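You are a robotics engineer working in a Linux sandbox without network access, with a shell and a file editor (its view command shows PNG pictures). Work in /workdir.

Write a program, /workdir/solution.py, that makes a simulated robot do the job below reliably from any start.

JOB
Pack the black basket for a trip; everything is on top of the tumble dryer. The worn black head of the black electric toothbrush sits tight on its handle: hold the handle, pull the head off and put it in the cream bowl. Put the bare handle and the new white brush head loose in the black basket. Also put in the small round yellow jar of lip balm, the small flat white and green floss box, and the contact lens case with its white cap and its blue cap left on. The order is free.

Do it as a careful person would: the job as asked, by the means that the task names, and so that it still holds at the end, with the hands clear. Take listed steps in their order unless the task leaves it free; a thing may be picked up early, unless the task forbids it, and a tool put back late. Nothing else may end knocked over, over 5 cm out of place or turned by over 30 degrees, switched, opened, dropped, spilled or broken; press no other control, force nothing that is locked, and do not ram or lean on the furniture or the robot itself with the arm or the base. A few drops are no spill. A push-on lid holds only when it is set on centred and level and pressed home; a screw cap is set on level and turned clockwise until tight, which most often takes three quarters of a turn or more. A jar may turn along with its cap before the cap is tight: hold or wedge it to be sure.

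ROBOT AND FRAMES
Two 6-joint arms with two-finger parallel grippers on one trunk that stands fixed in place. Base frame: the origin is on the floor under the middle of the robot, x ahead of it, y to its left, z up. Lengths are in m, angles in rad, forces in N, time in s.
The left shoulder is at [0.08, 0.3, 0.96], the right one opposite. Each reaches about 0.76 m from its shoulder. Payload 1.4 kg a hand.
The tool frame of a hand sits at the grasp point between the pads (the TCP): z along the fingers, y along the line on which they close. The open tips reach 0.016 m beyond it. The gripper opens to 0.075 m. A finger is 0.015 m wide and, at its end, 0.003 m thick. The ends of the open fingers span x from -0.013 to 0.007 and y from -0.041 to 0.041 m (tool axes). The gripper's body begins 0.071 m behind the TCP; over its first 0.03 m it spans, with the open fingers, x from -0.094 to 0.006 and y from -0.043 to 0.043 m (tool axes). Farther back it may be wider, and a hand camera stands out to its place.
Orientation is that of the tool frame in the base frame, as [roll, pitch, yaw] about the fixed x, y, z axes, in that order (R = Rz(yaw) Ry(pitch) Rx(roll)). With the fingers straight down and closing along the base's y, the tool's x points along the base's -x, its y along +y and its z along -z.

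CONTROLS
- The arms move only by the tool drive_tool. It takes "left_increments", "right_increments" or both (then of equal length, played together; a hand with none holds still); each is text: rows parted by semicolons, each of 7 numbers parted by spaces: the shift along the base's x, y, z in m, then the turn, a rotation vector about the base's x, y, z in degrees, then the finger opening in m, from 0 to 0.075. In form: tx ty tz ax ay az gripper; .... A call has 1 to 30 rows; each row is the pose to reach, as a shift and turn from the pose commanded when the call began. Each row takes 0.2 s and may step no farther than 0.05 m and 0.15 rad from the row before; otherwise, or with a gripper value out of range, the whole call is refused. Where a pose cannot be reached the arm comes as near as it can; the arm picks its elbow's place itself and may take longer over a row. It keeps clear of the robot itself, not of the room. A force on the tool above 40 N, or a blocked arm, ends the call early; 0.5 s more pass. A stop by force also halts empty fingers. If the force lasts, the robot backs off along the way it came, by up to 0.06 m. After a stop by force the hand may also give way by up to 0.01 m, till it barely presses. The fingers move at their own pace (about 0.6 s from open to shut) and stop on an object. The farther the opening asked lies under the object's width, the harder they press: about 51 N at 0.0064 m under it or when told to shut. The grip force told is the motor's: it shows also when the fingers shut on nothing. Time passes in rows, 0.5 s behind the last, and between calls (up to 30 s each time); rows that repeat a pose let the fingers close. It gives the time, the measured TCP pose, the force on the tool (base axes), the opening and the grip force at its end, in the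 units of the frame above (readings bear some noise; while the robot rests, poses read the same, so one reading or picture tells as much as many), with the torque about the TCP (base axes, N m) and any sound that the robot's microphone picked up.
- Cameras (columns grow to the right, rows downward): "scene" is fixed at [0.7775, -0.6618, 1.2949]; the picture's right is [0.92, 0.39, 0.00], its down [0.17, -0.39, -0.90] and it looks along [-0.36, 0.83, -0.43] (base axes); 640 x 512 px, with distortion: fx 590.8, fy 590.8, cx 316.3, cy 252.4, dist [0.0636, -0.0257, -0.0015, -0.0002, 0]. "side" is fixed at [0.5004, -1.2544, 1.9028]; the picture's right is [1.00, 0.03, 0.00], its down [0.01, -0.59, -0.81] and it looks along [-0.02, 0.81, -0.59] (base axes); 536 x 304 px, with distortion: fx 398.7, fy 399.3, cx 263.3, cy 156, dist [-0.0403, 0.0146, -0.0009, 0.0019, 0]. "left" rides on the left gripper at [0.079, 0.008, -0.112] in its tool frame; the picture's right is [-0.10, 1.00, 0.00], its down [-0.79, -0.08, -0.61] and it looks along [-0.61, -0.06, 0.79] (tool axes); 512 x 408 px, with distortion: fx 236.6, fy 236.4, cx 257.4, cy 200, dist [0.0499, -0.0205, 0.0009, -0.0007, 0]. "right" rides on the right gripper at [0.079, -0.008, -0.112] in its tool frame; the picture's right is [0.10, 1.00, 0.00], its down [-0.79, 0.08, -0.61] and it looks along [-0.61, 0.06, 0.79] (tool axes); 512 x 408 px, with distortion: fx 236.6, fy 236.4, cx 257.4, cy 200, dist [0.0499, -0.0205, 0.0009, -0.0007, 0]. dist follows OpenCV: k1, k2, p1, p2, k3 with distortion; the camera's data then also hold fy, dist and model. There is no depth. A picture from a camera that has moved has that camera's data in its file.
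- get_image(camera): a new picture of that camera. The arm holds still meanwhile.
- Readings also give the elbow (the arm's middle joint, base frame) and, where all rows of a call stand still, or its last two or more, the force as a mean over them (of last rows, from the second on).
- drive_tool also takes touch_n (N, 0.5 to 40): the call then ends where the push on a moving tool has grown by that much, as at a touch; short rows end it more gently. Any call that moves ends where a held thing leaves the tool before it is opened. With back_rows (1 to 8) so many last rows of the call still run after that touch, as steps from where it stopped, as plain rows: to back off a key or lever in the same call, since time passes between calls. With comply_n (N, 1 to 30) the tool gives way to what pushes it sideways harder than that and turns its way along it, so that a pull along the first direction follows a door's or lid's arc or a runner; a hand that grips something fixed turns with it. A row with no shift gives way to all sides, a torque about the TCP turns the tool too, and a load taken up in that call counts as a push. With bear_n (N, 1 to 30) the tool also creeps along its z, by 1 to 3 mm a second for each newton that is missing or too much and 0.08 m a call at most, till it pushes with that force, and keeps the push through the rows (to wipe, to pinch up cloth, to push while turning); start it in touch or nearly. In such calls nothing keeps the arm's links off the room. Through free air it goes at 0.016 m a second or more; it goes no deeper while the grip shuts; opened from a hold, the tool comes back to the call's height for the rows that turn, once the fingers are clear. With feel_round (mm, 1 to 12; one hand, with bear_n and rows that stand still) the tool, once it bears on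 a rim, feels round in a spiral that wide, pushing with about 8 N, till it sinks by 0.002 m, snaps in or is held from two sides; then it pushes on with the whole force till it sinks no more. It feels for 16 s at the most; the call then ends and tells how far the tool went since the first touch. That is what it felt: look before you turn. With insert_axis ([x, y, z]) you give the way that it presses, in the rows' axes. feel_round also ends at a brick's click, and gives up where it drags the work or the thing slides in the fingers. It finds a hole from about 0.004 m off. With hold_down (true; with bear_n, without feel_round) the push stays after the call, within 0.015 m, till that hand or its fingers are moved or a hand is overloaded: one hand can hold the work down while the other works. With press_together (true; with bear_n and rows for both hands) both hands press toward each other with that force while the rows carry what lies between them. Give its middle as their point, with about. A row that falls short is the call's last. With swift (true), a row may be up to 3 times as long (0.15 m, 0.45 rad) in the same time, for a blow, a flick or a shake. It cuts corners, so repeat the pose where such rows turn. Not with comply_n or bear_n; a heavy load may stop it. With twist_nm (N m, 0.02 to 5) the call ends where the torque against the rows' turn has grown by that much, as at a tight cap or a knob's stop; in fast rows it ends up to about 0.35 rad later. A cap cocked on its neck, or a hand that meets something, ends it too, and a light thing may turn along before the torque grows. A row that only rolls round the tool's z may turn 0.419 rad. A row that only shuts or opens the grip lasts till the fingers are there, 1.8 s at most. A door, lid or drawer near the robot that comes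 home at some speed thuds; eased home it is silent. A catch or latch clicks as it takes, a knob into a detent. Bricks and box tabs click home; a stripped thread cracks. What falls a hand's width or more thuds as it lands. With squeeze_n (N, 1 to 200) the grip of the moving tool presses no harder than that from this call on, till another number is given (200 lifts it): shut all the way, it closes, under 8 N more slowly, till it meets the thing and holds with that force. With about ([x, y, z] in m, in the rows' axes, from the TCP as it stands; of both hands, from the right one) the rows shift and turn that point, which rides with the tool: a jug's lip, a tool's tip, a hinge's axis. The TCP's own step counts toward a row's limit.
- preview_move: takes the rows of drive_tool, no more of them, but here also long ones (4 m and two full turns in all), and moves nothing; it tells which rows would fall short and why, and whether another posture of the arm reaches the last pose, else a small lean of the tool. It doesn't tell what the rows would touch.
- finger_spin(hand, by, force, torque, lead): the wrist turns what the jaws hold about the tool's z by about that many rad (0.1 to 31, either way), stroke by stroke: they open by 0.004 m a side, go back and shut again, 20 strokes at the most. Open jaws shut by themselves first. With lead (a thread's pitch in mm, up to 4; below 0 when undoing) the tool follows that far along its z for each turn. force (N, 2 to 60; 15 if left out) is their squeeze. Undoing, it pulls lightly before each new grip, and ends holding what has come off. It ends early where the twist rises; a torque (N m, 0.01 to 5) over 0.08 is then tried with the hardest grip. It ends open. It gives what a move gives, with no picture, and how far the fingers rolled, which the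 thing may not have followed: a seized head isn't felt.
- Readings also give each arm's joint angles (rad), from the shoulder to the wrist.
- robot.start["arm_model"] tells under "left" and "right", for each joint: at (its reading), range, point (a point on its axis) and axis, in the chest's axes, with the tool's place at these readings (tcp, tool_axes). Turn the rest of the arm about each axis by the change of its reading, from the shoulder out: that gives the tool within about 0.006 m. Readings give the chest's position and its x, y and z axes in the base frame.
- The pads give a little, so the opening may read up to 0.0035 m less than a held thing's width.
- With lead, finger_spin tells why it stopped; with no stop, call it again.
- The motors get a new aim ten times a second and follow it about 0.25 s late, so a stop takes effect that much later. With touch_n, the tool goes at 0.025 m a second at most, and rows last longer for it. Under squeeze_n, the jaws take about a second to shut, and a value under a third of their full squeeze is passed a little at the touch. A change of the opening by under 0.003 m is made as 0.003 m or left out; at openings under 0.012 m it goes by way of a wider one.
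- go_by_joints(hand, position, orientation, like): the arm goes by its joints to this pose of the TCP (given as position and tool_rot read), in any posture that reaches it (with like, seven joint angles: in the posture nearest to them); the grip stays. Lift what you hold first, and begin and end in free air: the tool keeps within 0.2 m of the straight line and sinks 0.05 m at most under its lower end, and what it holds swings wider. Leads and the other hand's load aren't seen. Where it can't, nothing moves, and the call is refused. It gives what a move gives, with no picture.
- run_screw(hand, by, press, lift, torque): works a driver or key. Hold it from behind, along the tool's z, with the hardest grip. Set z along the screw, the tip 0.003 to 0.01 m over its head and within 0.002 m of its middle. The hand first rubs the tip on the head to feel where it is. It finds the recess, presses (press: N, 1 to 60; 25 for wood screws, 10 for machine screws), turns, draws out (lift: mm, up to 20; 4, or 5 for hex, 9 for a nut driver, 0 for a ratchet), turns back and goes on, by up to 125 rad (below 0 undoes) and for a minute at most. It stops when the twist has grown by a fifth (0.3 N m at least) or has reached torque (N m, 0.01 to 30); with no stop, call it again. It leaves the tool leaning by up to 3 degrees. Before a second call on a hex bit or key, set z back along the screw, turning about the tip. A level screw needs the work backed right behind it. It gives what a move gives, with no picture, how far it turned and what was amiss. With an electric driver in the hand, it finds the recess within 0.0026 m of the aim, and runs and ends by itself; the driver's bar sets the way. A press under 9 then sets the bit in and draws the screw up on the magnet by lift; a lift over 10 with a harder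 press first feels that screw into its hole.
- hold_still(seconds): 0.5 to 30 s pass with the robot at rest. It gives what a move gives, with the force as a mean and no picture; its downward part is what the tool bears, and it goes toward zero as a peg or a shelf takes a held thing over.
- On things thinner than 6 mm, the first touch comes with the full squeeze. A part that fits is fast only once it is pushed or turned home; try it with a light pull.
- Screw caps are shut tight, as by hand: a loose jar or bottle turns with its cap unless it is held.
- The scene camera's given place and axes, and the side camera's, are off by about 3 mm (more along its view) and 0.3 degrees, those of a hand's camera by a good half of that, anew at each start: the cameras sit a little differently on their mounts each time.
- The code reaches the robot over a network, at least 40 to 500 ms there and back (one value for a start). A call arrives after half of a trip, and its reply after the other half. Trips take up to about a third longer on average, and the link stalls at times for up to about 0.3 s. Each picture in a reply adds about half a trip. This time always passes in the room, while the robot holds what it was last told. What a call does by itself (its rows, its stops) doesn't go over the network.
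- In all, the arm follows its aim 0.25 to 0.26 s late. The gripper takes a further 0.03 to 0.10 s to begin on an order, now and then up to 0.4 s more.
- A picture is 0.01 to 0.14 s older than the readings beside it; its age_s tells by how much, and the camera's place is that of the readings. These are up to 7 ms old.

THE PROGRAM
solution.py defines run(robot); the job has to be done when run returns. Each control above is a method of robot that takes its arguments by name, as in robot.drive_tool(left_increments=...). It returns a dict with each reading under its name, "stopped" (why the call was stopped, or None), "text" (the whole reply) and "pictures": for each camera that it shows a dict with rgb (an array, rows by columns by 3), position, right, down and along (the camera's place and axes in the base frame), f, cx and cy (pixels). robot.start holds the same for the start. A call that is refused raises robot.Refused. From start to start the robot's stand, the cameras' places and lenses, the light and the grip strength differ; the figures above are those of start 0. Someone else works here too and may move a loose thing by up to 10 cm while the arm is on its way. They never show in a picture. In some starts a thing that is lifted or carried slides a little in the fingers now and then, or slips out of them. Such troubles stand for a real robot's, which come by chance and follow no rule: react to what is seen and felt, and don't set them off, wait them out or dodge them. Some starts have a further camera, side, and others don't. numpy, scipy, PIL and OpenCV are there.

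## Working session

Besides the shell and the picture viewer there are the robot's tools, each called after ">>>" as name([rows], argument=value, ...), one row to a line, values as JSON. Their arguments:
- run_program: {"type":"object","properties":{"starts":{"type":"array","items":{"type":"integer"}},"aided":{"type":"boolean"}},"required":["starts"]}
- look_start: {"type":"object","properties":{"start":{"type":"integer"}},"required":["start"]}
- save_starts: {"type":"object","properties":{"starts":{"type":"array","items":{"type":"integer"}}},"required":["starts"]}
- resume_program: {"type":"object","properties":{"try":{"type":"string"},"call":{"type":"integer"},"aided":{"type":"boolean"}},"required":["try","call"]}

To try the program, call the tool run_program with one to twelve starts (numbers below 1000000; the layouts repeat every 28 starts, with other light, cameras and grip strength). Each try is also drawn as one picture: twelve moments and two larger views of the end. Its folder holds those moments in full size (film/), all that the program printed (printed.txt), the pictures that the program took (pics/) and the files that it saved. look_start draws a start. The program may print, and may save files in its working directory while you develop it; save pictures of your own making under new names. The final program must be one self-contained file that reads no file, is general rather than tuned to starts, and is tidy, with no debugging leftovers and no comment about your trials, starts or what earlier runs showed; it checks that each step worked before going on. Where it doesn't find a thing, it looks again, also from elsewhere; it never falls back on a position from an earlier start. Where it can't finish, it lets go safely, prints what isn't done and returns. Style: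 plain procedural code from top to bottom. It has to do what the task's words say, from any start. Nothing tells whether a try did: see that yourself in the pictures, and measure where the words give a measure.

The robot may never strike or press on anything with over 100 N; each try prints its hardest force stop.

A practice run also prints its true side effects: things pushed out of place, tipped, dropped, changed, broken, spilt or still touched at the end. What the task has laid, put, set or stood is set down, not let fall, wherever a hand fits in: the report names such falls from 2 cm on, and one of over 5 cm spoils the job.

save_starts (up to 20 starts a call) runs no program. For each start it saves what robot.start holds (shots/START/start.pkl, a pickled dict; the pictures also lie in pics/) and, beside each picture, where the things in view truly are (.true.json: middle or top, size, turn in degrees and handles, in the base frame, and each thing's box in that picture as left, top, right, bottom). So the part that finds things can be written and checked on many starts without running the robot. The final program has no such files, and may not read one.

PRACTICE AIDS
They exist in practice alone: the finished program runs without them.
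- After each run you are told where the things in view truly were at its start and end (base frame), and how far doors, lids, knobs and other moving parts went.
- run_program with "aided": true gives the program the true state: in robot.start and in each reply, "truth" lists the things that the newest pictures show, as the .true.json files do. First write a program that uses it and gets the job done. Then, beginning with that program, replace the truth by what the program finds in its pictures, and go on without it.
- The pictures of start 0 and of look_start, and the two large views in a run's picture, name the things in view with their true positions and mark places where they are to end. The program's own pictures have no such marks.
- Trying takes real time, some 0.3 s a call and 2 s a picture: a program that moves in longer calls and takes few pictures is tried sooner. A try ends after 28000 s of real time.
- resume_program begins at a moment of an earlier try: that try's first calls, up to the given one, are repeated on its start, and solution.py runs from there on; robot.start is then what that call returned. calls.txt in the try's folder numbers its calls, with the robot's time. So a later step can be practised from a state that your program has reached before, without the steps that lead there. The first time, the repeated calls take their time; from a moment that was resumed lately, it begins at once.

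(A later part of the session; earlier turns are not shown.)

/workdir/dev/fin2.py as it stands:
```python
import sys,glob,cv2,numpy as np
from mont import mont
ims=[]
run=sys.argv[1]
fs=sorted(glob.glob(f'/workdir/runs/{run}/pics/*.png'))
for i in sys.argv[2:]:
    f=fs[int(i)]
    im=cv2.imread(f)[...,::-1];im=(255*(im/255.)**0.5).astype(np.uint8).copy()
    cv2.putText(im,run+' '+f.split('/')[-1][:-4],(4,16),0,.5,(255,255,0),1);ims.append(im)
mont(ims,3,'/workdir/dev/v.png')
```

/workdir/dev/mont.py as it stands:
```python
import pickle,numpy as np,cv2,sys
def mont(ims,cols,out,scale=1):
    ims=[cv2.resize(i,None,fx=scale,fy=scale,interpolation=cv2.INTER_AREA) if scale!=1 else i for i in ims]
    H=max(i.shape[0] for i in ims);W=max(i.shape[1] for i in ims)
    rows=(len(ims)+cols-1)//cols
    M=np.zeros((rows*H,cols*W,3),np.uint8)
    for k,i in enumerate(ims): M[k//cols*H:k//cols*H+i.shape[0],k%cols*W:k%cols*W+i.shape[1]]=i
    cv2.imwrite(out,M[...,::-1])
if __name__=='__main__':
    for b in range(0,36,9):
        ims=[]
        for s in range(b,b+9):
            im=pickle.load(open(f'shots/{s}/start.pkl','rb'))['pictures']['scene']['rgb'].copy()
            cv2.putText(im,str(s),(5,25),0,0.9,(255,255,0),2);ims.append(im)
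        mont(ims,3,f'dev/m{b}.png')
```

```bash
cd /workdir && cat src/3_motion.py src/4_plans.py
```

```text
# ---------------------------------------------------------------- keeping clear

def shell(layers, spacing):
    """Points on a body whose layers are given as z, lowest x, highest x, lowest y and highest y."""
    points = []
    for lower, upper in zip(layers, layers[1:]):
        for z, x0, x1, y0, y1 in np.linspace(lower, upper, int((lower[0] - upper[0]) / spacing) + 2):
            corners = np.array([(x0, y0, z), (x1, y0, z), (x1, y1, z), (x0, y1, z), (x0, y0, z)])
            for start, end in zip(corners, corners[1:]):
                points.append(np.linspace(start, end, int(np.linalg.norm(end - start) / spacing) + 1, endpoint=False))
    return np.unique(np.concatenate(points).round(5), axis=0)


FINGER = shell([(0.016, -0.008, 0.007, 0, 0.003), (-0.05, -0.07, 0.008, 0, 0.025),
                (-0.071, -0.08, 0.008, 0, 0.025)], 0.011)
HOUSING = np.concatenate([
    shell([(-0.071, -0.094, 0.006, -0.043, 0.043), (-0.1, -0.094, 0.006, -0.043, 0.043)], 0.016),
    shell([(-0.13, -0.11, 0.0, -0.05, 0.05), (-0.23, -0.11, 0.0, -0.05, 0.05)], 0.04),
    shell([(-0.105, 0.0, 0.06, -0.008, 0.008), (-0.12, 0.0, 0.06, -0.008, 0.008)], 0.017),
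    shell([(-0.098, 0.06, 0.1, -0.022, 0.022), (-0.135, 0.06, 0.1, -0.022, 0.022)], 0.015)])


def hand_points(gap):
    finger = FINGER + [0, gap / 2, 0]
    return np.concatenate([finger, finger * [1, -1, 1], HOUSING])


def thing_points(name):
    """Points on the box round a thing, with its rounded corners."""
    length, width, corner, height, _ = THINGS[name]["size"]
    ring = slab(length, width, corner, 0, THINGS[name].get("middle", 0))[::3]
    ring = np.concatenate([np.linspace(start, end, int(np.linalg.norm(end - start) / 0.015) + 1, endpoint=False)
                           for start, end in zip(ring, np.roll(ring, -1, 0))])
    return np.concatenate([ring, ring + [0, 0, height]])


def distance_to(name, pose, points, kind="solid"):
    """How far points are from a thing: as a "solid", from a "hollow" vessel's walls or from their "inside" alone."""
    length, width, corner, height, taper = THINGS[name]["size"]
    x, y, z = np.moveaxis(moved(inv(pose).astype(np.float32), points), -1, 0)
    x, y = np.abs(x - THINGS[name].get("middle", 0)) - length + corner, np.abs(y) - width + corner
    side = np.hypot(np.maximum(x, 0), np.maximum(y, 0)) + np.minimum(np.maximum(x, y), 0) - corner
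    if taper:
        inner = -side - WALL - taper * np.clip(1 - z / height, 0, 1)
        side = dict(solid=side - 0.004, hollow=np.maximum(side - 0.004, inner), inside=inner)[kind]
    return np.hypot(np.maximum(side, 0), np.maximum(z - height, 0)) + np.minimum(np.maximum(side, z - height), 0)


def clearance(poses, points, things, kind="solid"):
    """For each pose, how far the points that ride on it stay from these things (FAR at the most)."""
    cloud = moved(poses.astype(np.float32), points.astype(np.float32))
    least = np.full(cloud.shape[:-1], FAR, np.float32)
    for name, pose in things.items():
        box = moved(pose, thing_points(name))
        low, high = box.min(0) - FAR, box.max(0) + FAR
        near = cloud[..., 2] < high[2]
        for axis in (0, 1):
            near &= (cloud[..., axis] > low[axis]) & (cloud[..., axis] < high[axis])
        least[near] = np.minimum(least[near], distance_to(name, pose, cloud[near], kind))
    return least.min(-1)


def apart(poses, points, others):
    """For each pose, how far the points that ride on it stay from other points (2 FAR at the most)."""
    return np.minimum(cKDTree(others).query(moved(poses, points), distance_upper_bound=2 * FAR)[0].min(-1), 2 * FAR)


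def lowest(poses, points):
    """For each pose, how high the lowest of its points is over the top."""
    return (poses[..., 2, :3] @ points.T).min(-1) + poses[..., 2, 3] - top()


def over_top(points):
    """How far points lie inside the part of the top that things were seen to stand on."""
    near, far = state["known top"]
    return np.minimum(points[..., :2] - near, far - points[..., :2]).min(-1)


def drop_margin(name, points):
    """How far a carried thing at these points is from falling where it could not be fetched back."""
    inside = over_top(points) + 0.015
    if name not in ("worn head", "toothbrush"):
        return inside
    local = np.abs(moved(inv(state["places"]["basket"]), points))[..., :2]
    return np.minimum(inside, (local - THINGS["basket"]["size"][:2]).max(-1) - 0.01)


def obstacles(*apart_from):
    return {name: pose for name, pose in state["places"].items() if name not in apart_from}


def load_points(hand):
    """Points of what the hand holds, in the tool's frame."""
    if hand not in state["held"]:
        return np.zeros((0, 3))
    name, pose = state["held"][hand]
    return moved(pose, thing_points(name))


def other_hand(hand):
    return HANDS[hand == "left"]


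def body_of(hand):
    """Points of a hand and its load, where they are now."""
    return moved(tool_pose(hand), np.concatenate([hand_points(finger_gap(hand)), load_points(hand)]))


def best_of(merit, low, high, count=300, rounds=7):
    """The values between low and high with the highest merit, and that merit, by ever closer sampling."""
    random = np.random.default_rng(0)
    low, high = np.array(low, float), np.array(high, float)
    values = random.uniform(low, high, (6 * count, len(low)))
    merits = merit(*values.T)
    for width in 0.16 * 0.68 ** np.arange(rounds):
        kept = np.argsort(-merits)[:count // 15]
        fresh = values[random.choice(kept, count)] + width * (high - low) * random.normal(size=(count, len(low)))
        fresh = np.clip(fresh, low, high)
        values, merits = np.concatenate([values[kept], fresh]), np.r_[merits[kept], merit(*fresh.T)]
    return values[merits.argmax()], merits.max()


def shortfall(value, wanted):
    return np.maximum(wanted - value, 0)


# ---------------------------------------------------------------- moving

def bearing(hand, poses):
    """The direction from the shoulder to these poses."""
    shoulder = moved(state["chest"], np.array(state["arms"][hand]["point"][:1]))[0]
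    return np.arctan2(poses[..., 1, 3] - shoulder[1], poses[..., 0, 3] - shoulder[0])


def leaned_out(hand, poses, angles):
    """The poses with the fingers turned away from the shoulder by these angles."""
    way = bearing(hand, poses)
    zero = np.zeros(np.broadcast(way, angles).shape)
    return displaced(poses, np.stack([zero, zero, zero, angles * np.sin(way), -angles * np.cos(way), zero], -1))


def within_reach(hand, poses):
    """The poses, leaned out just as far as the arm needs it, and the room that it then has."""
    options = leaned_out(hand, poses[:, None], span(0, 50, 1.5) * DEG)
    room = inverse(hand, options)[1]
    choice = np.minimum(room, 0).argmax(1)
    return options[np.arange(len(poses)), choice], room[np.arange(len(poses)), choice]


def between(start, end, step):
    """Poses from start (left out) to end, a row apart."""
    change = difference(start, end)
    count = int(max(np.linalg.norm(change[:3]) / step, np.linalg.norm(change[3:]) / ROW_TURN)) + 1
    return list(displaced(start, np.outer(np.arange(1, count + 1) / count, change)))


def as_read(hand, pose):
    """What the arm reads when its tool truly is at this pose."""
    return inv(correction(hand, inverse(hand, pose)[0] - joint_errors(hand), joint_errors(hand))) @ pose


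def play(rows, **options):
    """Drives the hands through lists of commanded poses; tells whether they got to the end."""
    count = max(map(len, rows.values()))
    for first in range(0, count, 24):
        batch = {hand: [poses[min(row, len(poses) - 1)] for row in range(first, min(first + 24, count))]
                 for hand, poses in rows.items()}
        for hand, poses in batch.items():
            poses[:1] = between(state["commanded"][hand], poses[0], LONG_STEP)
            changes = [difference(state["commanded"][hand], pose) / np.repeat([1, DEG], 3) for pose in poses]
            options[hand + "_increments"] = "; ".join(
                " ".join(f"{value:.5f}" for value in (*change, state["gaps"][hand])) for change in changes)
        state["reading"] = state["robot"].drive_tool(**options)
        stopped = bool(state["reading"]["stopped"])
        cut_short = stopped or "out of reach" in state["reading"]["text"]
        for hand, poses in batch.items():
            state["commanded"][hand] = read_pose(hand) if cut_short else poses[-1]
            miss = difference(state["commanded"][hand], poses[-1])
            stopped = stopped or np.linalg.norm(miss[:3]) > 0.025 or np.linalg.norm(miss[3:]) > 0.25
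        if stopped:
            return False
    return True


def follow(hand, path, step=ROW_STEP, **options):
    """Moves a hand through true poses."""
    rows = [state["commanded"][hand]]
    for pose in path:
        rows += between(rows[-1], as_read(hand, pose), step)
    return play({hand: rows[1:]}, **options)


def nudge(hand, change, step=ROW_STEP, **options):
    """Shifts and turns the commanded pose of a hand."""
    start = state["commanded"][hand]
    return play({hand: between(start, displaced(start, change), step)}, **options)


def pressing(hand):
    """How far under the hand its command lies."""
    return read_pose(hand)[2, 3] - state["commanded"][hand][2, 3]


def approach(hand, path):
    """Goes from pose to pose, making up for the soft joints each time; tells whether nothing was in the way."""
    for pose in path:
        miss = difference(read_pose(hand), as_read(hand, pose))
        if np.linalg.norm(miss[:3]) > 0.0015 and not (nudge(hand, miss, 0.012) and pressing(hand) < BLOCKED):
            return False
    return True


def set_gap(hand, gap, **options):
    state["gaps"][hand] = float(np.clip(gap, 0, FULL_OPEN))
    return play({hand: [state["commanded"][hand]] * 2}, **options)


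def route(hand, goal):
    """The lowest and straightest way to the goal, up, across and down, that keeps clear; or else the clearest.

    The way is aimed higher by as much as the hand will sink under its load.
    """
    lift = shift(0, 0, THINGS[state["held"][hand][0]].get("sag", 0.003) if hand in state["held"] else 0)
    start, goal = lift @ tool_pose(hand), lift @ goal
    ends = inverse(hand, np.array([start, goal]))[0]
    count = max(len(between(start, goal, ROW_STEP)) + 1, int(np.abs(ends[1] - ends[0]).max() / ROW_TURN) + 2)
    across = forward(hand, np.linspace(*ends, count))
    across[:, :3, 3] = np.linspace(start[:3, 3], goal[:3, 3], count)
    arc = np.sin(np.linspace(0, np.pi, count))
    load, others = load_points(hand), body_of(other_hand(hand))
    points = np.concatenate([hand_points(max(finger_gap(hand), state["gaps"][hand])), load])
    bends = span(-0.09, 0.09, 0.045) if len(load) else [0]
    options = np.transpose(combinations(span(min(start[2, 3], goal[2, 3]), top() + 0.25, 0.015), bends, bends))
    best, best_margin = None, -np.inf
    for level, x, y in sorted(options, key=lambda option: option[0] + 0.6 * np.hypot(*option[1:])):
        raised = shift(x * arc, y * arc, shortfall(across[:, 2, 3], level)) @ across
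        path = np.array([start] + between(start, raised[0], 0.02) + list(raised) + between(raised[-1], goal, 0.02))
        to_ends = np.linalg.norm(path[:, None, :2, 3] - [start[:2, 3], goal[:2, 3]], axis=-1)
        path, room = within_reach(hand, path)
        sunk = inv(lift) @ path
        free = np.minimum(clearance(sunk, points, obstacles()), lowest(sunk, points) + 0.005)
        if len(load):
            free = np.minimum(free, drop_margin(state["held"][hand][0], moved(path, load).mean(1)) + 0.02)
        free = np.minimum(free, apart(sunk, points[::3], others) - 0.01)
        wanted = np.minimum(0.02, (free[[0, -1]] - 0.003 + 0.4 * to_ends).min(1))
        margin = min((free - wanted).min(), room.min() / 5 + 0.01)
        if margin > best_margin:
            best, best_margin = path[1:], margin
        if margin >= 0:
            break
    return best, best_margin


def note_loss(hand):
    """From now on the hand's load counts as lying somewhere on the top."""
    name, pose = state["held"].pop(hand)
    state["resting"].append(name)
    state["lost"][name] = tool_pose(hand) @ pose
    log("LOST", name, tool_pose(hand))  #D


def holds(hand):
    """Whether the hand has a load that has not slipped out."""
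    if hand in state["held"] and finger_gap(hand) < 0.6 * state["widths"][hand]:
        note_loss(hand)
    return hand in state["held"]


def travel(hand, goal):
    """Takes a hand to a pose in free air; tells whether it got there with all that it held.

    A hand that is held up on its way goes back to where it started.
    """
    loaded, start = holds(hand), tool_pose(hand)
    path, margin = route(hand, goal)
    log("travel", hand, len(path), "margin", margin, "top", path[:, 2, 3].max())  #D
    if margin < -0.02:
        return False
    arrived = follow(hand, path, LONG_STEP)
    if not arrived:
        set_gap(hand, state["gaps"][hand])
    if holds(hand) != loaded:
        return False
    if not arrived:
        reached = np.linalg.norm(path[:, :3, 3] - tool_pose(hand)[:3, 3], axis=1).argmin()
        follow(hand, [*path[:reached][::-1], start])
    return arrived


# ---------------------------------------------------------------- planning

def middle_of(name):
    return np.array([THINGS[name].get("middle", 0), 0, THINGS[name]["size"][3] / 2])


def finger_tips(gap):
    return np.array(combinations([-0.008, 0.007], [-gap / 2, gap / 2], [0.016])).T


def open_for(width):
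    return min(width + 0.026, FULL_OPEN)


def release_gap(hand):
    return max(finger_gap(hand) + 0.008, 0.018)


def grasp_on(name, option, yaw, pitch, roll, aside=0.0):
    """Tool poses, in a resting thing's frame, that have the finger tips on the top at both sides of it."""
    axes = turn("z", option[1] * DEG + yaw) @ shift(0, aside) @ pointing(0.0, pitch, roll)
    height = -(axes[..., 2, :3] @ finger_tips(open_for(option[3])).T).min(-1)
    middle = middle_of(name)[2]
    return shift(option[0], 0, middle) @ axes @ shift(0, 0, (height - middle) / axes[..., 2, 2])


def hover_over(grasp):
    return grasp @ shift(0, 0, -0.055)


def grasp_merit(hand, grasps, width, things):
    """How well grasps, and the ways to them, suit the arm and keep clear of other things."""
    poses = np.array([grasps, grasps @ shift(0, 0, -0.028), hover_over(grasps)])
    room = inverse(hand, poses[::2])[1].min(0)
    free = np.zeros(len(grasps))
    usable = room > min(-0.05, np.median(room))
    free[usable] = clearance(poses[:, usable], hand_points(open_for(width)), things).min(0)
    return -(0.1 * shortfall(room, 0.15) + shortfall(room, 0.1) + shortfall(free, 0.02) + 8 * shortfall(free, 0.004))


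def grips_for(hand, name):
    """The grips that let this hand go on with the thing."""
    grips = THINGS[name]["grips"]
    if name == "toothbrush":
        return [option for option in grips if option[1] == PULL_GRIPS[hand][1]]
    vessel = state["places"][GOALS[name][0]]
    over = shift(*vessel[:2, 3], top() + 0.05) @ pointing(bearing(hand, vessel), 40 * DEG)
    return grips if inverse(hand, over)[1] > 0 else []


def plan_grasp(hand, name, option):
    """The merit and the tool's pose, in the thing's frame, of the best grasp with one of its grips."""
    _, _, leeway, width, best_pitch = option

    def merit(yaw, pitch, roll, aside):
        grasps = state["places"][name] @ grasp_on(name, option, yaw, pitch, roll, aside)
        return (grasp_merit(hand, grasps, width, obstacles(name)) - 0.3 * width
                - 0.05 * (pitch - best_pitch * DEG) ** 2 - 0.06 * np.abs(roll) - 2 * np.abs(aside))

    values, value = best_of(merit, [-leeway * DEG, -30 * DEG, -15 * DEG, -0.008],
                            [leeway * DEG, 40 * DEG, 15 * DEG, 0.008], 90, 7)
    return value, grasp_on(name, option, *values)


def best_grasp(name, options):
    """Of pairs of a hand and a grip, the best one's merit, grasp, width and hand."""
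    plans = [(*plan_grasp(hand, name, option), option[3], hand) for hand, option in options]
    return max(plans, key=lambda plan: plan[0], default=(-np.inf, None, None, None))


def way_into(hand, vessel, poses, lean, back):
    """The poses from over a vessel's rim down to these; the hand leans out more, and stands back, at the top."""
    rim = top() + THINGS[vessel]["size"][3]
    points = np.concatenate([finger_tips(finger_gap(hand)), load_points(hand)])
    rise = shortfall(lowest(leaned_out(hand, poses, lean), points) + top(), rim + 0.018)
    way = bearing(hand, poses)
    return np.array([shift(-share * back * np.cos(way), -share * back * np.sin(way), share * rise)
                     @ leaned_out(hand, poses, share * lean) for share in (1, 0.7, 0.45, 0.2, 0)])


def contents(vessel):
    return {name: pose for name, pose in state["packed"].items() if GOALS[name][0] == vessel}


def settled(name, pose):
    """Where a thing let go at this pose in its vessel comes to lie: on the floor or on what is there."""
    x, y, _ = moved(pose, middle_of(name)[None])[0]
    poses = shift(x, y, span(FLOOR, 0.05, 0.002)) @ turn("z", heading(pose))
    free = clearance(poses, np.concatenate([thing_points(name), [middle_of(name)]]), contents(GOALS[name][0]))
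    return poses[np.argmax(free > -0.004)]


def plan_placing(hand, vessel):
    """The poses, in the vessel's frame, of the way that sets the hand's load down best in it."""
    name, pose_in_hand = state["held"][hand]
    place = state["places"][vessel]
    length, width, _, _, taper = THINGS[vessel]["size"]
    load, fingers = load_points(hand), hand_points(release_gap(hand))
    centre = moved(pose_in_hand, middle_of(name)[None])[0]
    packed = {other: place @ pose for other, pose in contents(vessel).items()}
    aim = np.array(GOALS[name][1:])
    # A brush head is too long for the bowl's floor, so it goes in one end first; the light bowl needs more room.
    bed, margin, slope = (0.025, 0.014, 0.25) if vessel == "bowl" else (FLOOR, 0.008, 0)

    def ways(x, y, height, yaw, pitch, roll, lean, back):
        axes = pointing(bearing(hand, place) + yaw, pitch, roll) @ shift(*-centre)
        poses = shift(*(place @ shift(x, y, 0))[..., :3, 3].T) @ axes
        poses = shift(0, 0, FLOOR + height - lowest(poses, load)) @ poses
        return way_into(hand, vessel, poses, lean, back)

    def merit(*values):
        poses = ways(*values)
        room = inverse(hand, poses[::2])[1].min(0)
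        rest = poses[-1] @ pose_in_hand
        fall = moved(poses[-1], centre[None])[:, 0, 2] - top() - bed - middle_of(name)[2]
        tilt = np.arccos(np.clip(rest[:, 2, 2], -1, 1)) if name in COLOURED else np.abs(np.arcsin(rest[:, 2, 0]))
        cost = (fall + 2 * shortfall(0.014, fall)
                + 0.02 * tilt + 0.3 * shortfall(0.45, tilt) + 0.15 * shortfall(tilt, slope)
                + 0.04 * shortfall(room, 0.15) + shortfall(room, 0.03)
                + 0.4 * np.linalg.norm(np.transpose(values[:2]) - aim, axis=1)
                + 0.03 * shortfall(1.15, np.abs(values[3])) + 0.005 * values[6]
                + 8 * shortfall(distance_to(vessel, place, moved(poses[-1], load), "inside").min(1), 0.002)
                + 8 * shortfall(clearance(poses[-1], fingers[::6], {vessel: place}, "hollow"), 0.002))
        hopeful = cost < np.percentile(cost, 40)
        poses = poses[:, hopeful]
        free = np.minimum(clearance(poses, fingers, obstacles(), "hollow"),
                          clearance(poses, load, obstacles(), "hollow") + 0.003).min(0)
        free = np.minimum(free, lowest(poses[-1], fingers) - FLOOR + 0.008)
        loose = clearance(poses[-2:], np.concatenate([load, fingers]), packed).min(0)
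        cost[hopeful] += (3 * shortfall(free, margin) + 8 * shortfall(free, 0.004)
                          + shortfall(loose, 0.004) + 4 * shortfall(loose, 0))
        return np.where(hopeful, -cost, -1 - cost)

    reach = np.array([length, width]) - taper - WALL - THINGS[name]["size"][1]
    low = np.r_[-reach, 0.002, np.array([-115, -10, -35, 0]) * DEG, 0]
    high = np.r_[reach, 0.036, np.array([115, 45, 35, 25]) * DEG, 0.035]
    values = best_of(merit, low, high, 750, 10)[0]
    log("plan", name, hand, values[:3], (values[3:7] / DEG).round(), values[7])  #D
    return inv(place) @ ways(*values[:, None])[:, 0]


def room_to_roll(name, places, things):
    """The merit of places on the top: a thing there has room at both its sides and is far from the edges."""
    lane = np.array([places @ shift(0, aside) for aside in (-0.07, -0.035, 0, 0.035, 0.07)])
    cramp = shortfall(clearance(lane, thing_points(name), things), FAR)
    return -2 * cramp[2] - cramp.mean(0) - shortfall(over_top(moved(lane, thing_points(name))), 0.015).max(-1).mean(0)


def plan_rest(hand):
    """A free place on the top where the hand can lay its load down, without lifting it over something."""
    name, pose = state["held"][hand]
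    now = tool_pose(hand) @ pose

    def merit(x, y, spin):
        places = on_top(x, y, heading(now) + spin)
        halfway = on_top((x + now[0, 3]) / 2, (y + now[1, 3]) / 2, heading(now) + spin / 2)
        return (grasp_merit(hand, places @ inv(pose), finger_gap(hand), obstacles())
                + room_to_roll(name, places, obstacles())
                - shortfall(clearance(halfway, thing_points(name), obstacles()), 0.01)
                - 0.15 * np.hypot(x - now[0, 3], y - now[1, 3]) - 0.002 * np.abs(spin))

    near, far = state["known top"]
    x, y, spin = best_of(merit, np.r_[near, -np.pi], np.r_[far, np.pi])[0]
    return on_top(x, y, heading(now) + spin)


def rolled(angle):
    """Turns the toothbrush's frame about its long axis."""
    return shift(0, 0, HANDLE_AXIS) @ turn("x", angle) @ shift(0, 0, -HANDLE_AXIS)


def plan_handover(giver):
    """Where to hold the toothbrush up, and the other hand's grasp in its frame, a third of a turn round it."""
    taker = other_hand(giver)
    along, way, _, _, pitch = grips_for(taker, "toothbrush")[0]
    from_above = shift(along, 0, HANDLE_AXIS) @ pointing(way * DEG, pitch * DEG)
    grasps = {giver: inv(state["held"][giver][1]), taker: rolled((way / 90 - 1) * 115 * DEG) @ from_above}

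    def place(x, y, height, yaw, roll):
        return shift(0, 0, height) @ on_top(x, y, yaw) @ rolled(roll)

    def merit(*values):
        places = place(*values)
        cost = 0.2 * values[2] + 0.3 * shortfall(drop_margin("toothbrush", places[:, :3, 3]), 0.04)
        bodies = [(places, thing_points("toothbrush"))]
        for hand, grasp in grasps.items():
            poses = np.array([places @ grasp, places @ hover_over(grasp)])
            room = inverse(hand, poses)[1].min(0)
            cost += 0.1 * shortfall(room, 0.25) + shortfall(room, 0.05)
            bodies += [(pose, hand_points(FULL_OPEN)) for pose in poses]
        hopeful = cost < np.percentile(cost, 25)
        for poses, points in bodies:
            sunk = shift(0, 0, -0.015) @ poses[hopeful]
            cost[hopeful] += 3 * shortfall(np.minimum(clearance(sunk, points, obstacles()), lowest(sunk, points)), FAR)
        return np.where(hopeful, -cost, -1 - cost)

    near, far = state["known top"]
    values = best_of(merit, np.r_[near, 0.05, np.array([-150, -130]) * DEG],
                     np.r_[far, 0.22, np.array([0, 130]) * DEG], 900, 10)[0]
    log("handover plan", values[:3], (values[3:] / DEG).round())  #D
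    return place(*values), grasps[taker]


def plan_pull(carrier):
    """Where to lay the toothbrush, each hand's grasp in its frame and each hand's signed share of the pull."""
    things = obstacles()
    near, far = state["known top"]
    bodies = {"left": moved(shift(HEAD_ON_HANDLE), thing_points("worn head")), "right": thing_points("handle")}

    def plan(x, y, yaw, share, left_pitch, right_pitch, roll):
        grasps = {"left": grasp_on("toothbrush", PULL_GRIPS["left"], 0.0, left_pitch, 0.0),
                  "right": grasp_on("toothbrush", PULL_GRIPS["right"], 0.0, right_pitch, roll)}
        return on_top(x, y, yaw), grasps, {"left": -share, "right": 1 - share}

    def merit(*values):
        places, grasps, shares = plan(*values)
        free = clearance(places, thing_points("toothbrush"), things)
        cost = (shortfall(free, 0.025) + 8 * shortfall(free, 0.01) + 0.06 * np.abs(values[6])
                + 0.5 * shortfall(over_top(places[:, :3, 3]), 0.04)
                + 0.5 * shortfall(0.3, np.linalg.norm(places[:, :2, 3] - things["bowl"][:2, 3], axis=1)))
        strokes = {hand: np.array([places @ shift(part * PULL * shares[hand], 0, 0.015) for part in (0, 0.3, 0.6, 1)])
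                   for hand in HANDS}
        for hand, pitch in zip(HANDS, values[4:6]):
            inside = over_top(moved(strokes[hand], bodies[hand]).mean(-2))
            cost += (0.05 * (pitch - PULL_GRIPS[hand][4] * DEG) ** 2 + 0.5 * shortfall(inside, 0.01).mean(0)
                     + 0.2 * shortfall(inverse(hand, strokes[hand] @ grasps[hand])[1].min(0), 0.15))
        hopeful = cost < np.percentile(cost, 25)
        for hand in HANDS:
            grasp, stroke, width = grasps[hand][hopeful], strokes[hand][:, hopeful], PULL_GRIPS[hand][3]
            free = np.minimum(clearance(stroke @ grasp, hand_points(width), things),
                              clearance(stroke, bodies[hand], things)).min(0)
            cost[hopeful] += (shortfall(free, 0.025) + 8 * shortfall(free, 0.018)
                              - grasp_merit(hand, places[hopeful] @ grasp, width + 0.015, things))
        spacing = apart(inv(grasps["left"][hopeful]) @ grasps["right"][hopeful], hand_points(0.04), hand_points(0.03))
        cost[hopeful] += (shortfall(spacing, 0.03) + 8 * shortfall(spacing, 0.015)
                          - grasp_merit(carrier, places[hopeful] @ inv(state["held"][carrier][1]), 0.027, things))
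        return np.where(hopeful, -cost, -1 - cost)

    values = best_of(merit, np.r_[near - 0.01, -0.75 * np.pi, 0, np.array([15, 10, -10]) * DEG],
                     np.r_[far, 0, 1, np.array([40, 40, 10]) * DEG], 1500, 10)[0]
    log("pull plan", values[:2], (values[[2, 4, 5, 6]] / DEG).round(), values[3])  #D
    return plan(*values)
```

```bash
cd /workdir/dev && python fin2.py 038_start106 21 22 23 24 25 26 27 28 29 && cp v.png v1.png && python fin2.py 038_start108 20 21 22 23 24 25 && cp v.png v2.png
```

```text
(no output)
```

View /workdir/dev/v1.png

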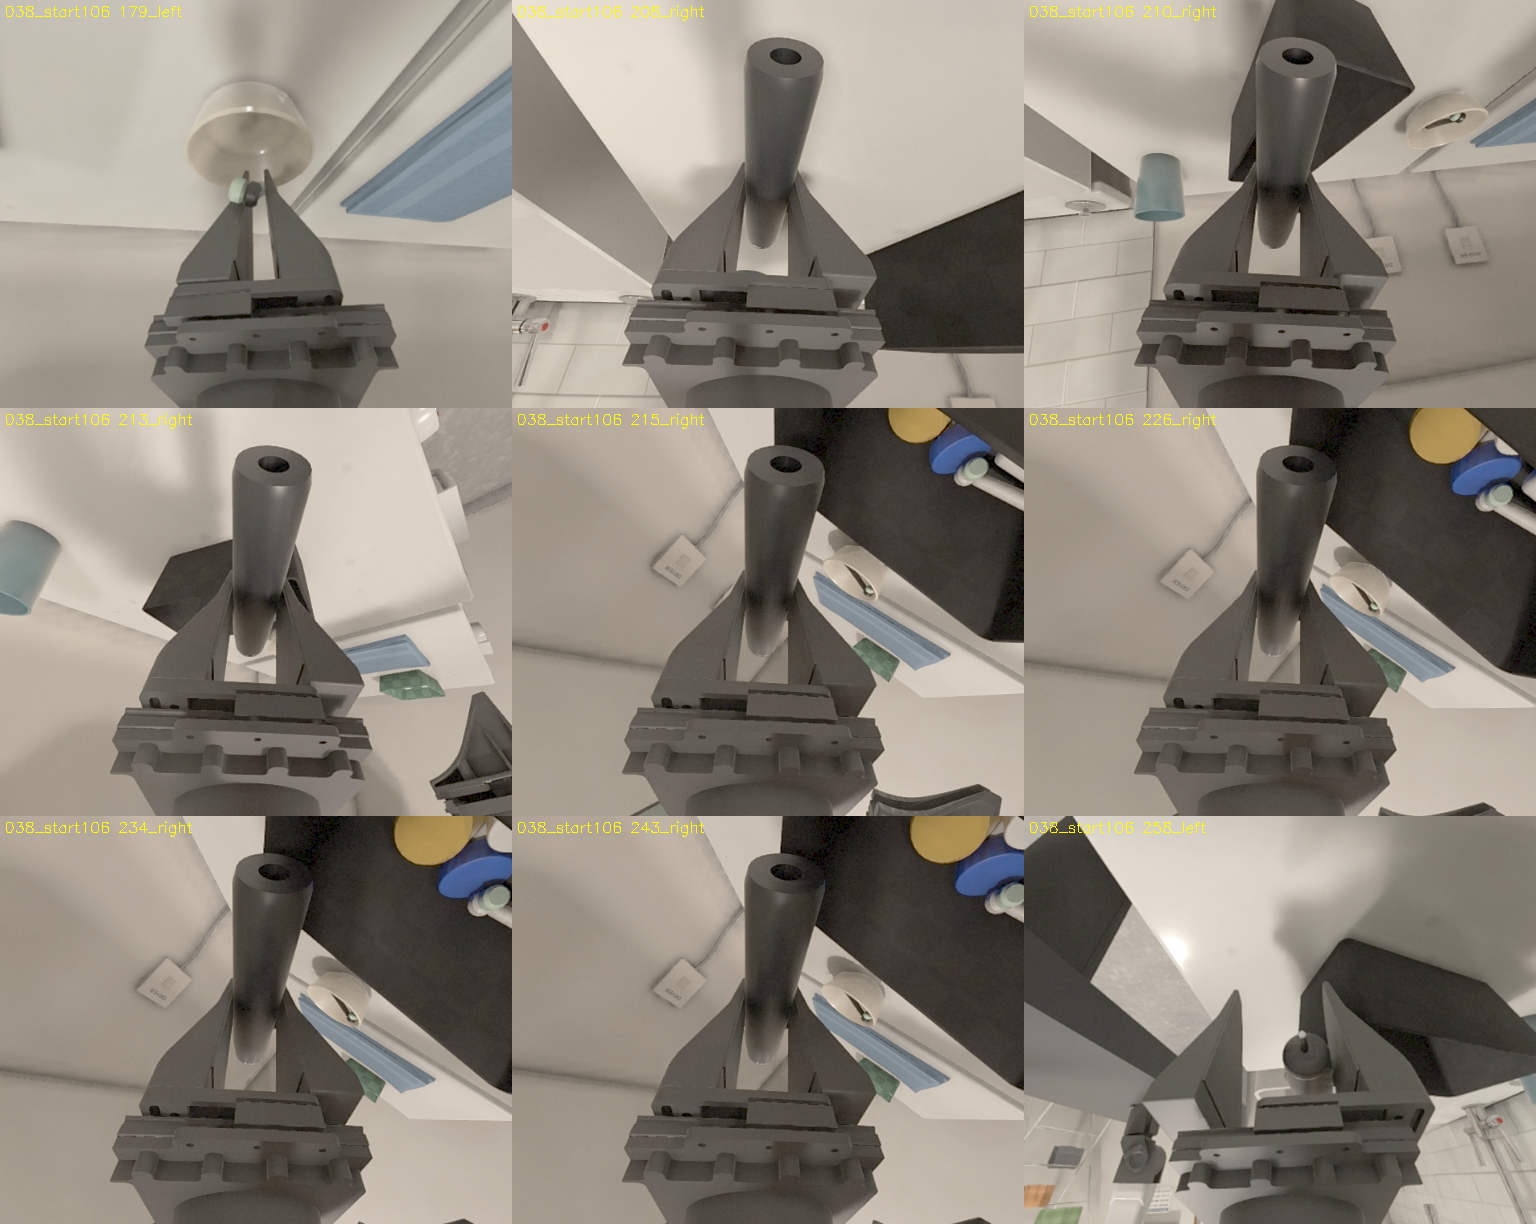

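View /workdir/dev/v2.png

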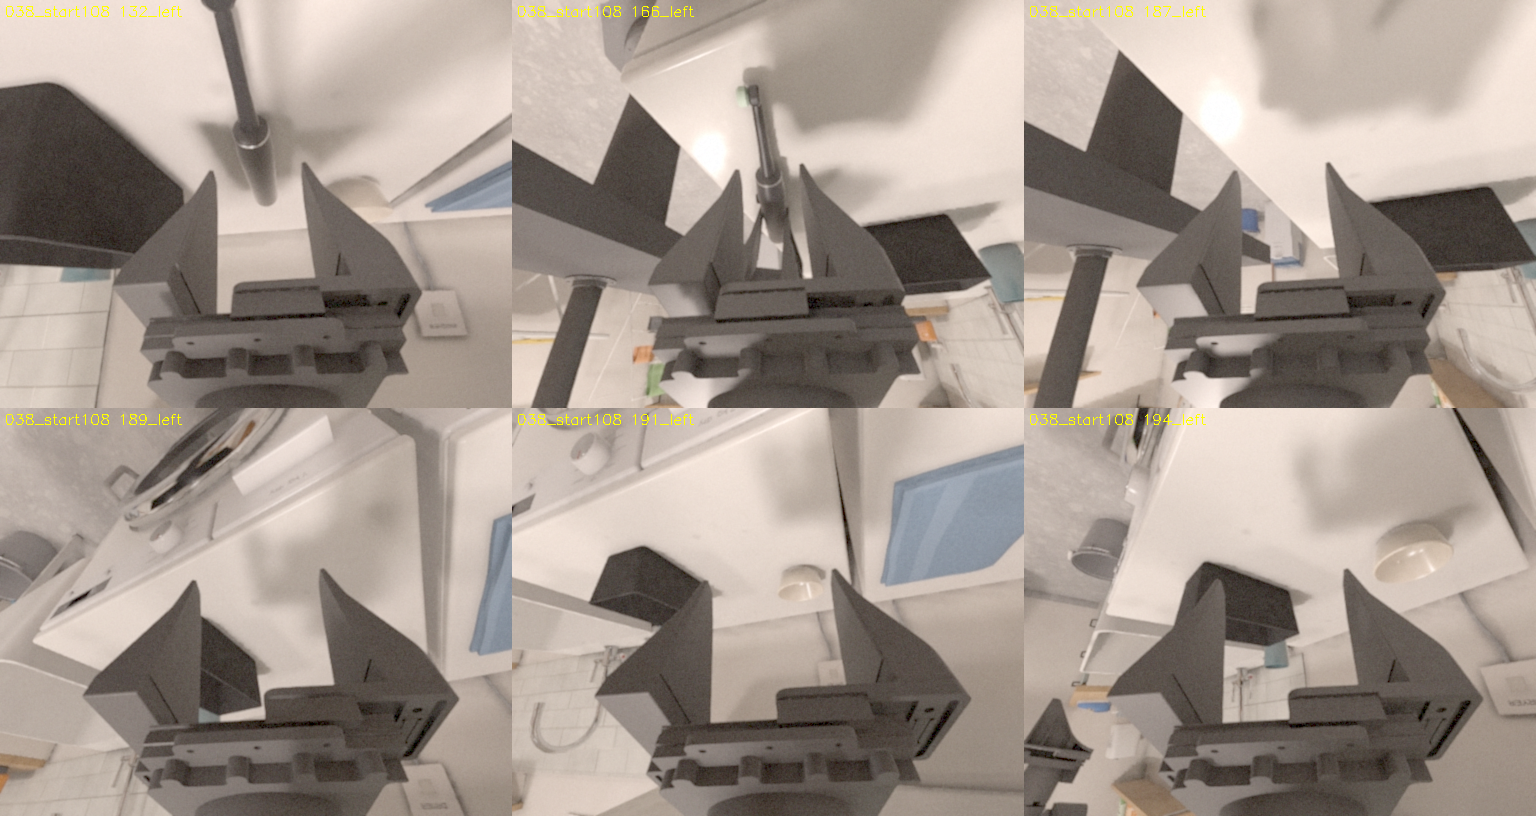

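```bash
cd /workdir && cat dev/harness.py dev/build.py
```

```text
# ---- development harness
import pickle as _pk, time as _tm, traceback as _tb
_LOG = []
_OUT = []
def _fmt(v):
    if isinstance(v, (float, np.floating)): return f"{v:.4g}" if abs(v) > 1 else f"{v:.4f}"
    if isinstance(v, np.ndarray):
        if v.shape == (4, 4):
            R = v[:3, :3]
            return f"<{v[0,3]:.3f},{v[1,3]:.3f},{v[2,3]:.3f}|{np.degrees(np.arctan2(-R[0,1],R[1,1])):.0f},{np.degrees(np.arctan2(-R[2,0],-R[2,2])):.0f},{np.degrees(np.arcsin(R[2,1])):.0f}>" if R[2,2] < 0.3 else f"({v[0,3]:.3f},{v[1,3]:.3f},{v[2,3]:.3f}|{np.degrees(heading(v)):.0f},t{np.degrees(np.arccos(min(R[2,2],1))):.0f})"
        return np.array2string(v.round(4), separator=',', suppress_small=True, max_line_width=300).replace(' ', '')
    return str(v)
def log(*a):
    _OUT.append(f"[{len(_LOG)} t{state['reading'].get('time',0):.0f}] " + " ".join(map(_fmt, a)))
class _Wrap:
    def __init__(s, r): s.r = r; s.start = r.start; s.Refused = r.Refused; s.truth = r.start.get('truth')
    def __getattr__(s, n):
        f = getattr(s.r, n)
        def g(**k):
            o = f(**k)
            snap = {key: _pk.loads(_pk.dumps(state[key])) for key in state if key not in ('robot', 'trace', 'views')}
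            _LOG.append((n, k, o, snap))
            if o.get('stopped'): log('STOP', o['stopped'][11:75])
            if 'heard' in o['text']: log('HEARD', [l for l in o['text'].splitlines() if 'heard' in l][0])
            if 'out of reach' in o['text'] or 'fell short' in o['text']: log('SHORT', [l for l in o['text'].splitlines() if 'out of reach' in l or 'fell short' in l][0][:120])
            if 'truth' in o: s.truth = o['truth']
            return o
        return g
def truth(name):
    return next((t for t in state['robot'].truth or [] if t['name'] == name and 'centre' in t), None)
_run = run
def run(robot):
    t0 = _tm.process_time()
    try:
        _run(_Wrap(robot))
    except Exception:
        print(_tb.format_exc()[-900:]); _OUT.append(_tb.format_exc())
    _OUT.append(f"cpu {_tm.process_time()-t0:.0f}")
    open('log.txt', 'w').write("\n".join(_OUT) + "\n")
    _pk.dump((robot.start, _LOG), open('log.pkl', 'wb'))
_NAMES = {'basket': ('black brush basket', 0), 'bowl': ('lather bowl', 0), 'mug': ('tooth mug', 0), 'lip balm': ('lip balm jar', 0), 'floss': ('sealed floss box', 90), 'toothbrush': ('electric toothbrush', 90), 'handle': ('electric toothbrush', 90), 'new head': ('new brush head', 180), 'worn head': ('worn brush head', 90), 'lens case': ('contact lens case', 0)}
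def errors(view):
    o = ''
    for n in view['seen']:
        t = truth(_NAMES[n][0]); P = state['places'][n]
        o += f" |{n[:5]}"
        if t: o += f" {(P[0,3]-t['centre'][0])*1e3:.0f},{(P[1,3]-t['centre'][1])*1e3:.0f}" + (f",{(np.degrees(heading(P))-t['yaw']-_NAMES[n][1]+180)%360-180:.0f}" if THINGS[n]['period'] else '')
    for h, (n, g) in state['held'].items():
        t = truth(_NAMES[n][0]); P = tool_pose(h) @ g @ shift(0, 0, middle_of(n)[2])
        if t: o += f" ||held {n[:5]} {(P[0,3]-t['centre'][0])*1e3:.0f},{(P[1,3]-t['centre'][1])*1e3:.0f},{(P[2,3]-t['centre'][2])*1e3:.0f} y{(np.degrees(heading(P))-t['yaw']-_NAMES[n][1]+180)%360-180:.0f} t{np.degrees(np.arccos(min(P[2,2],1))):.0f}/{t['tilt']} foot{t['foot_top_z'][0]}"
    return o

def peek(hand):
    state['robot'].get_image(camera=hand)
    log('peek', hand, errors(dict(seen=[n for n in state['places'] if n in ('basket', 'bowl')])))
import glob,sys
files=sorted(glob.glob('/workdir/src/[0-9]_*.py'))
src=''.join(open(f).read() for f in files)
mode=sys.argv[1] if len(sys.argv)>1 else 'dev'
if mode=='final':
    src=''.join(l for l in src.splitlines(True) if not l.rstrip().endswith('#D')).rstrip()+'\n'
else:
    if mode!='dev': src+=open(mode).read()
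    src+=open('/workdir/dev/harness.py').read()
compile(src,'solution.py','exec')
open('/workdir/solution.py','w').write(src)
print(len(src.splitlines()),'lines')
```

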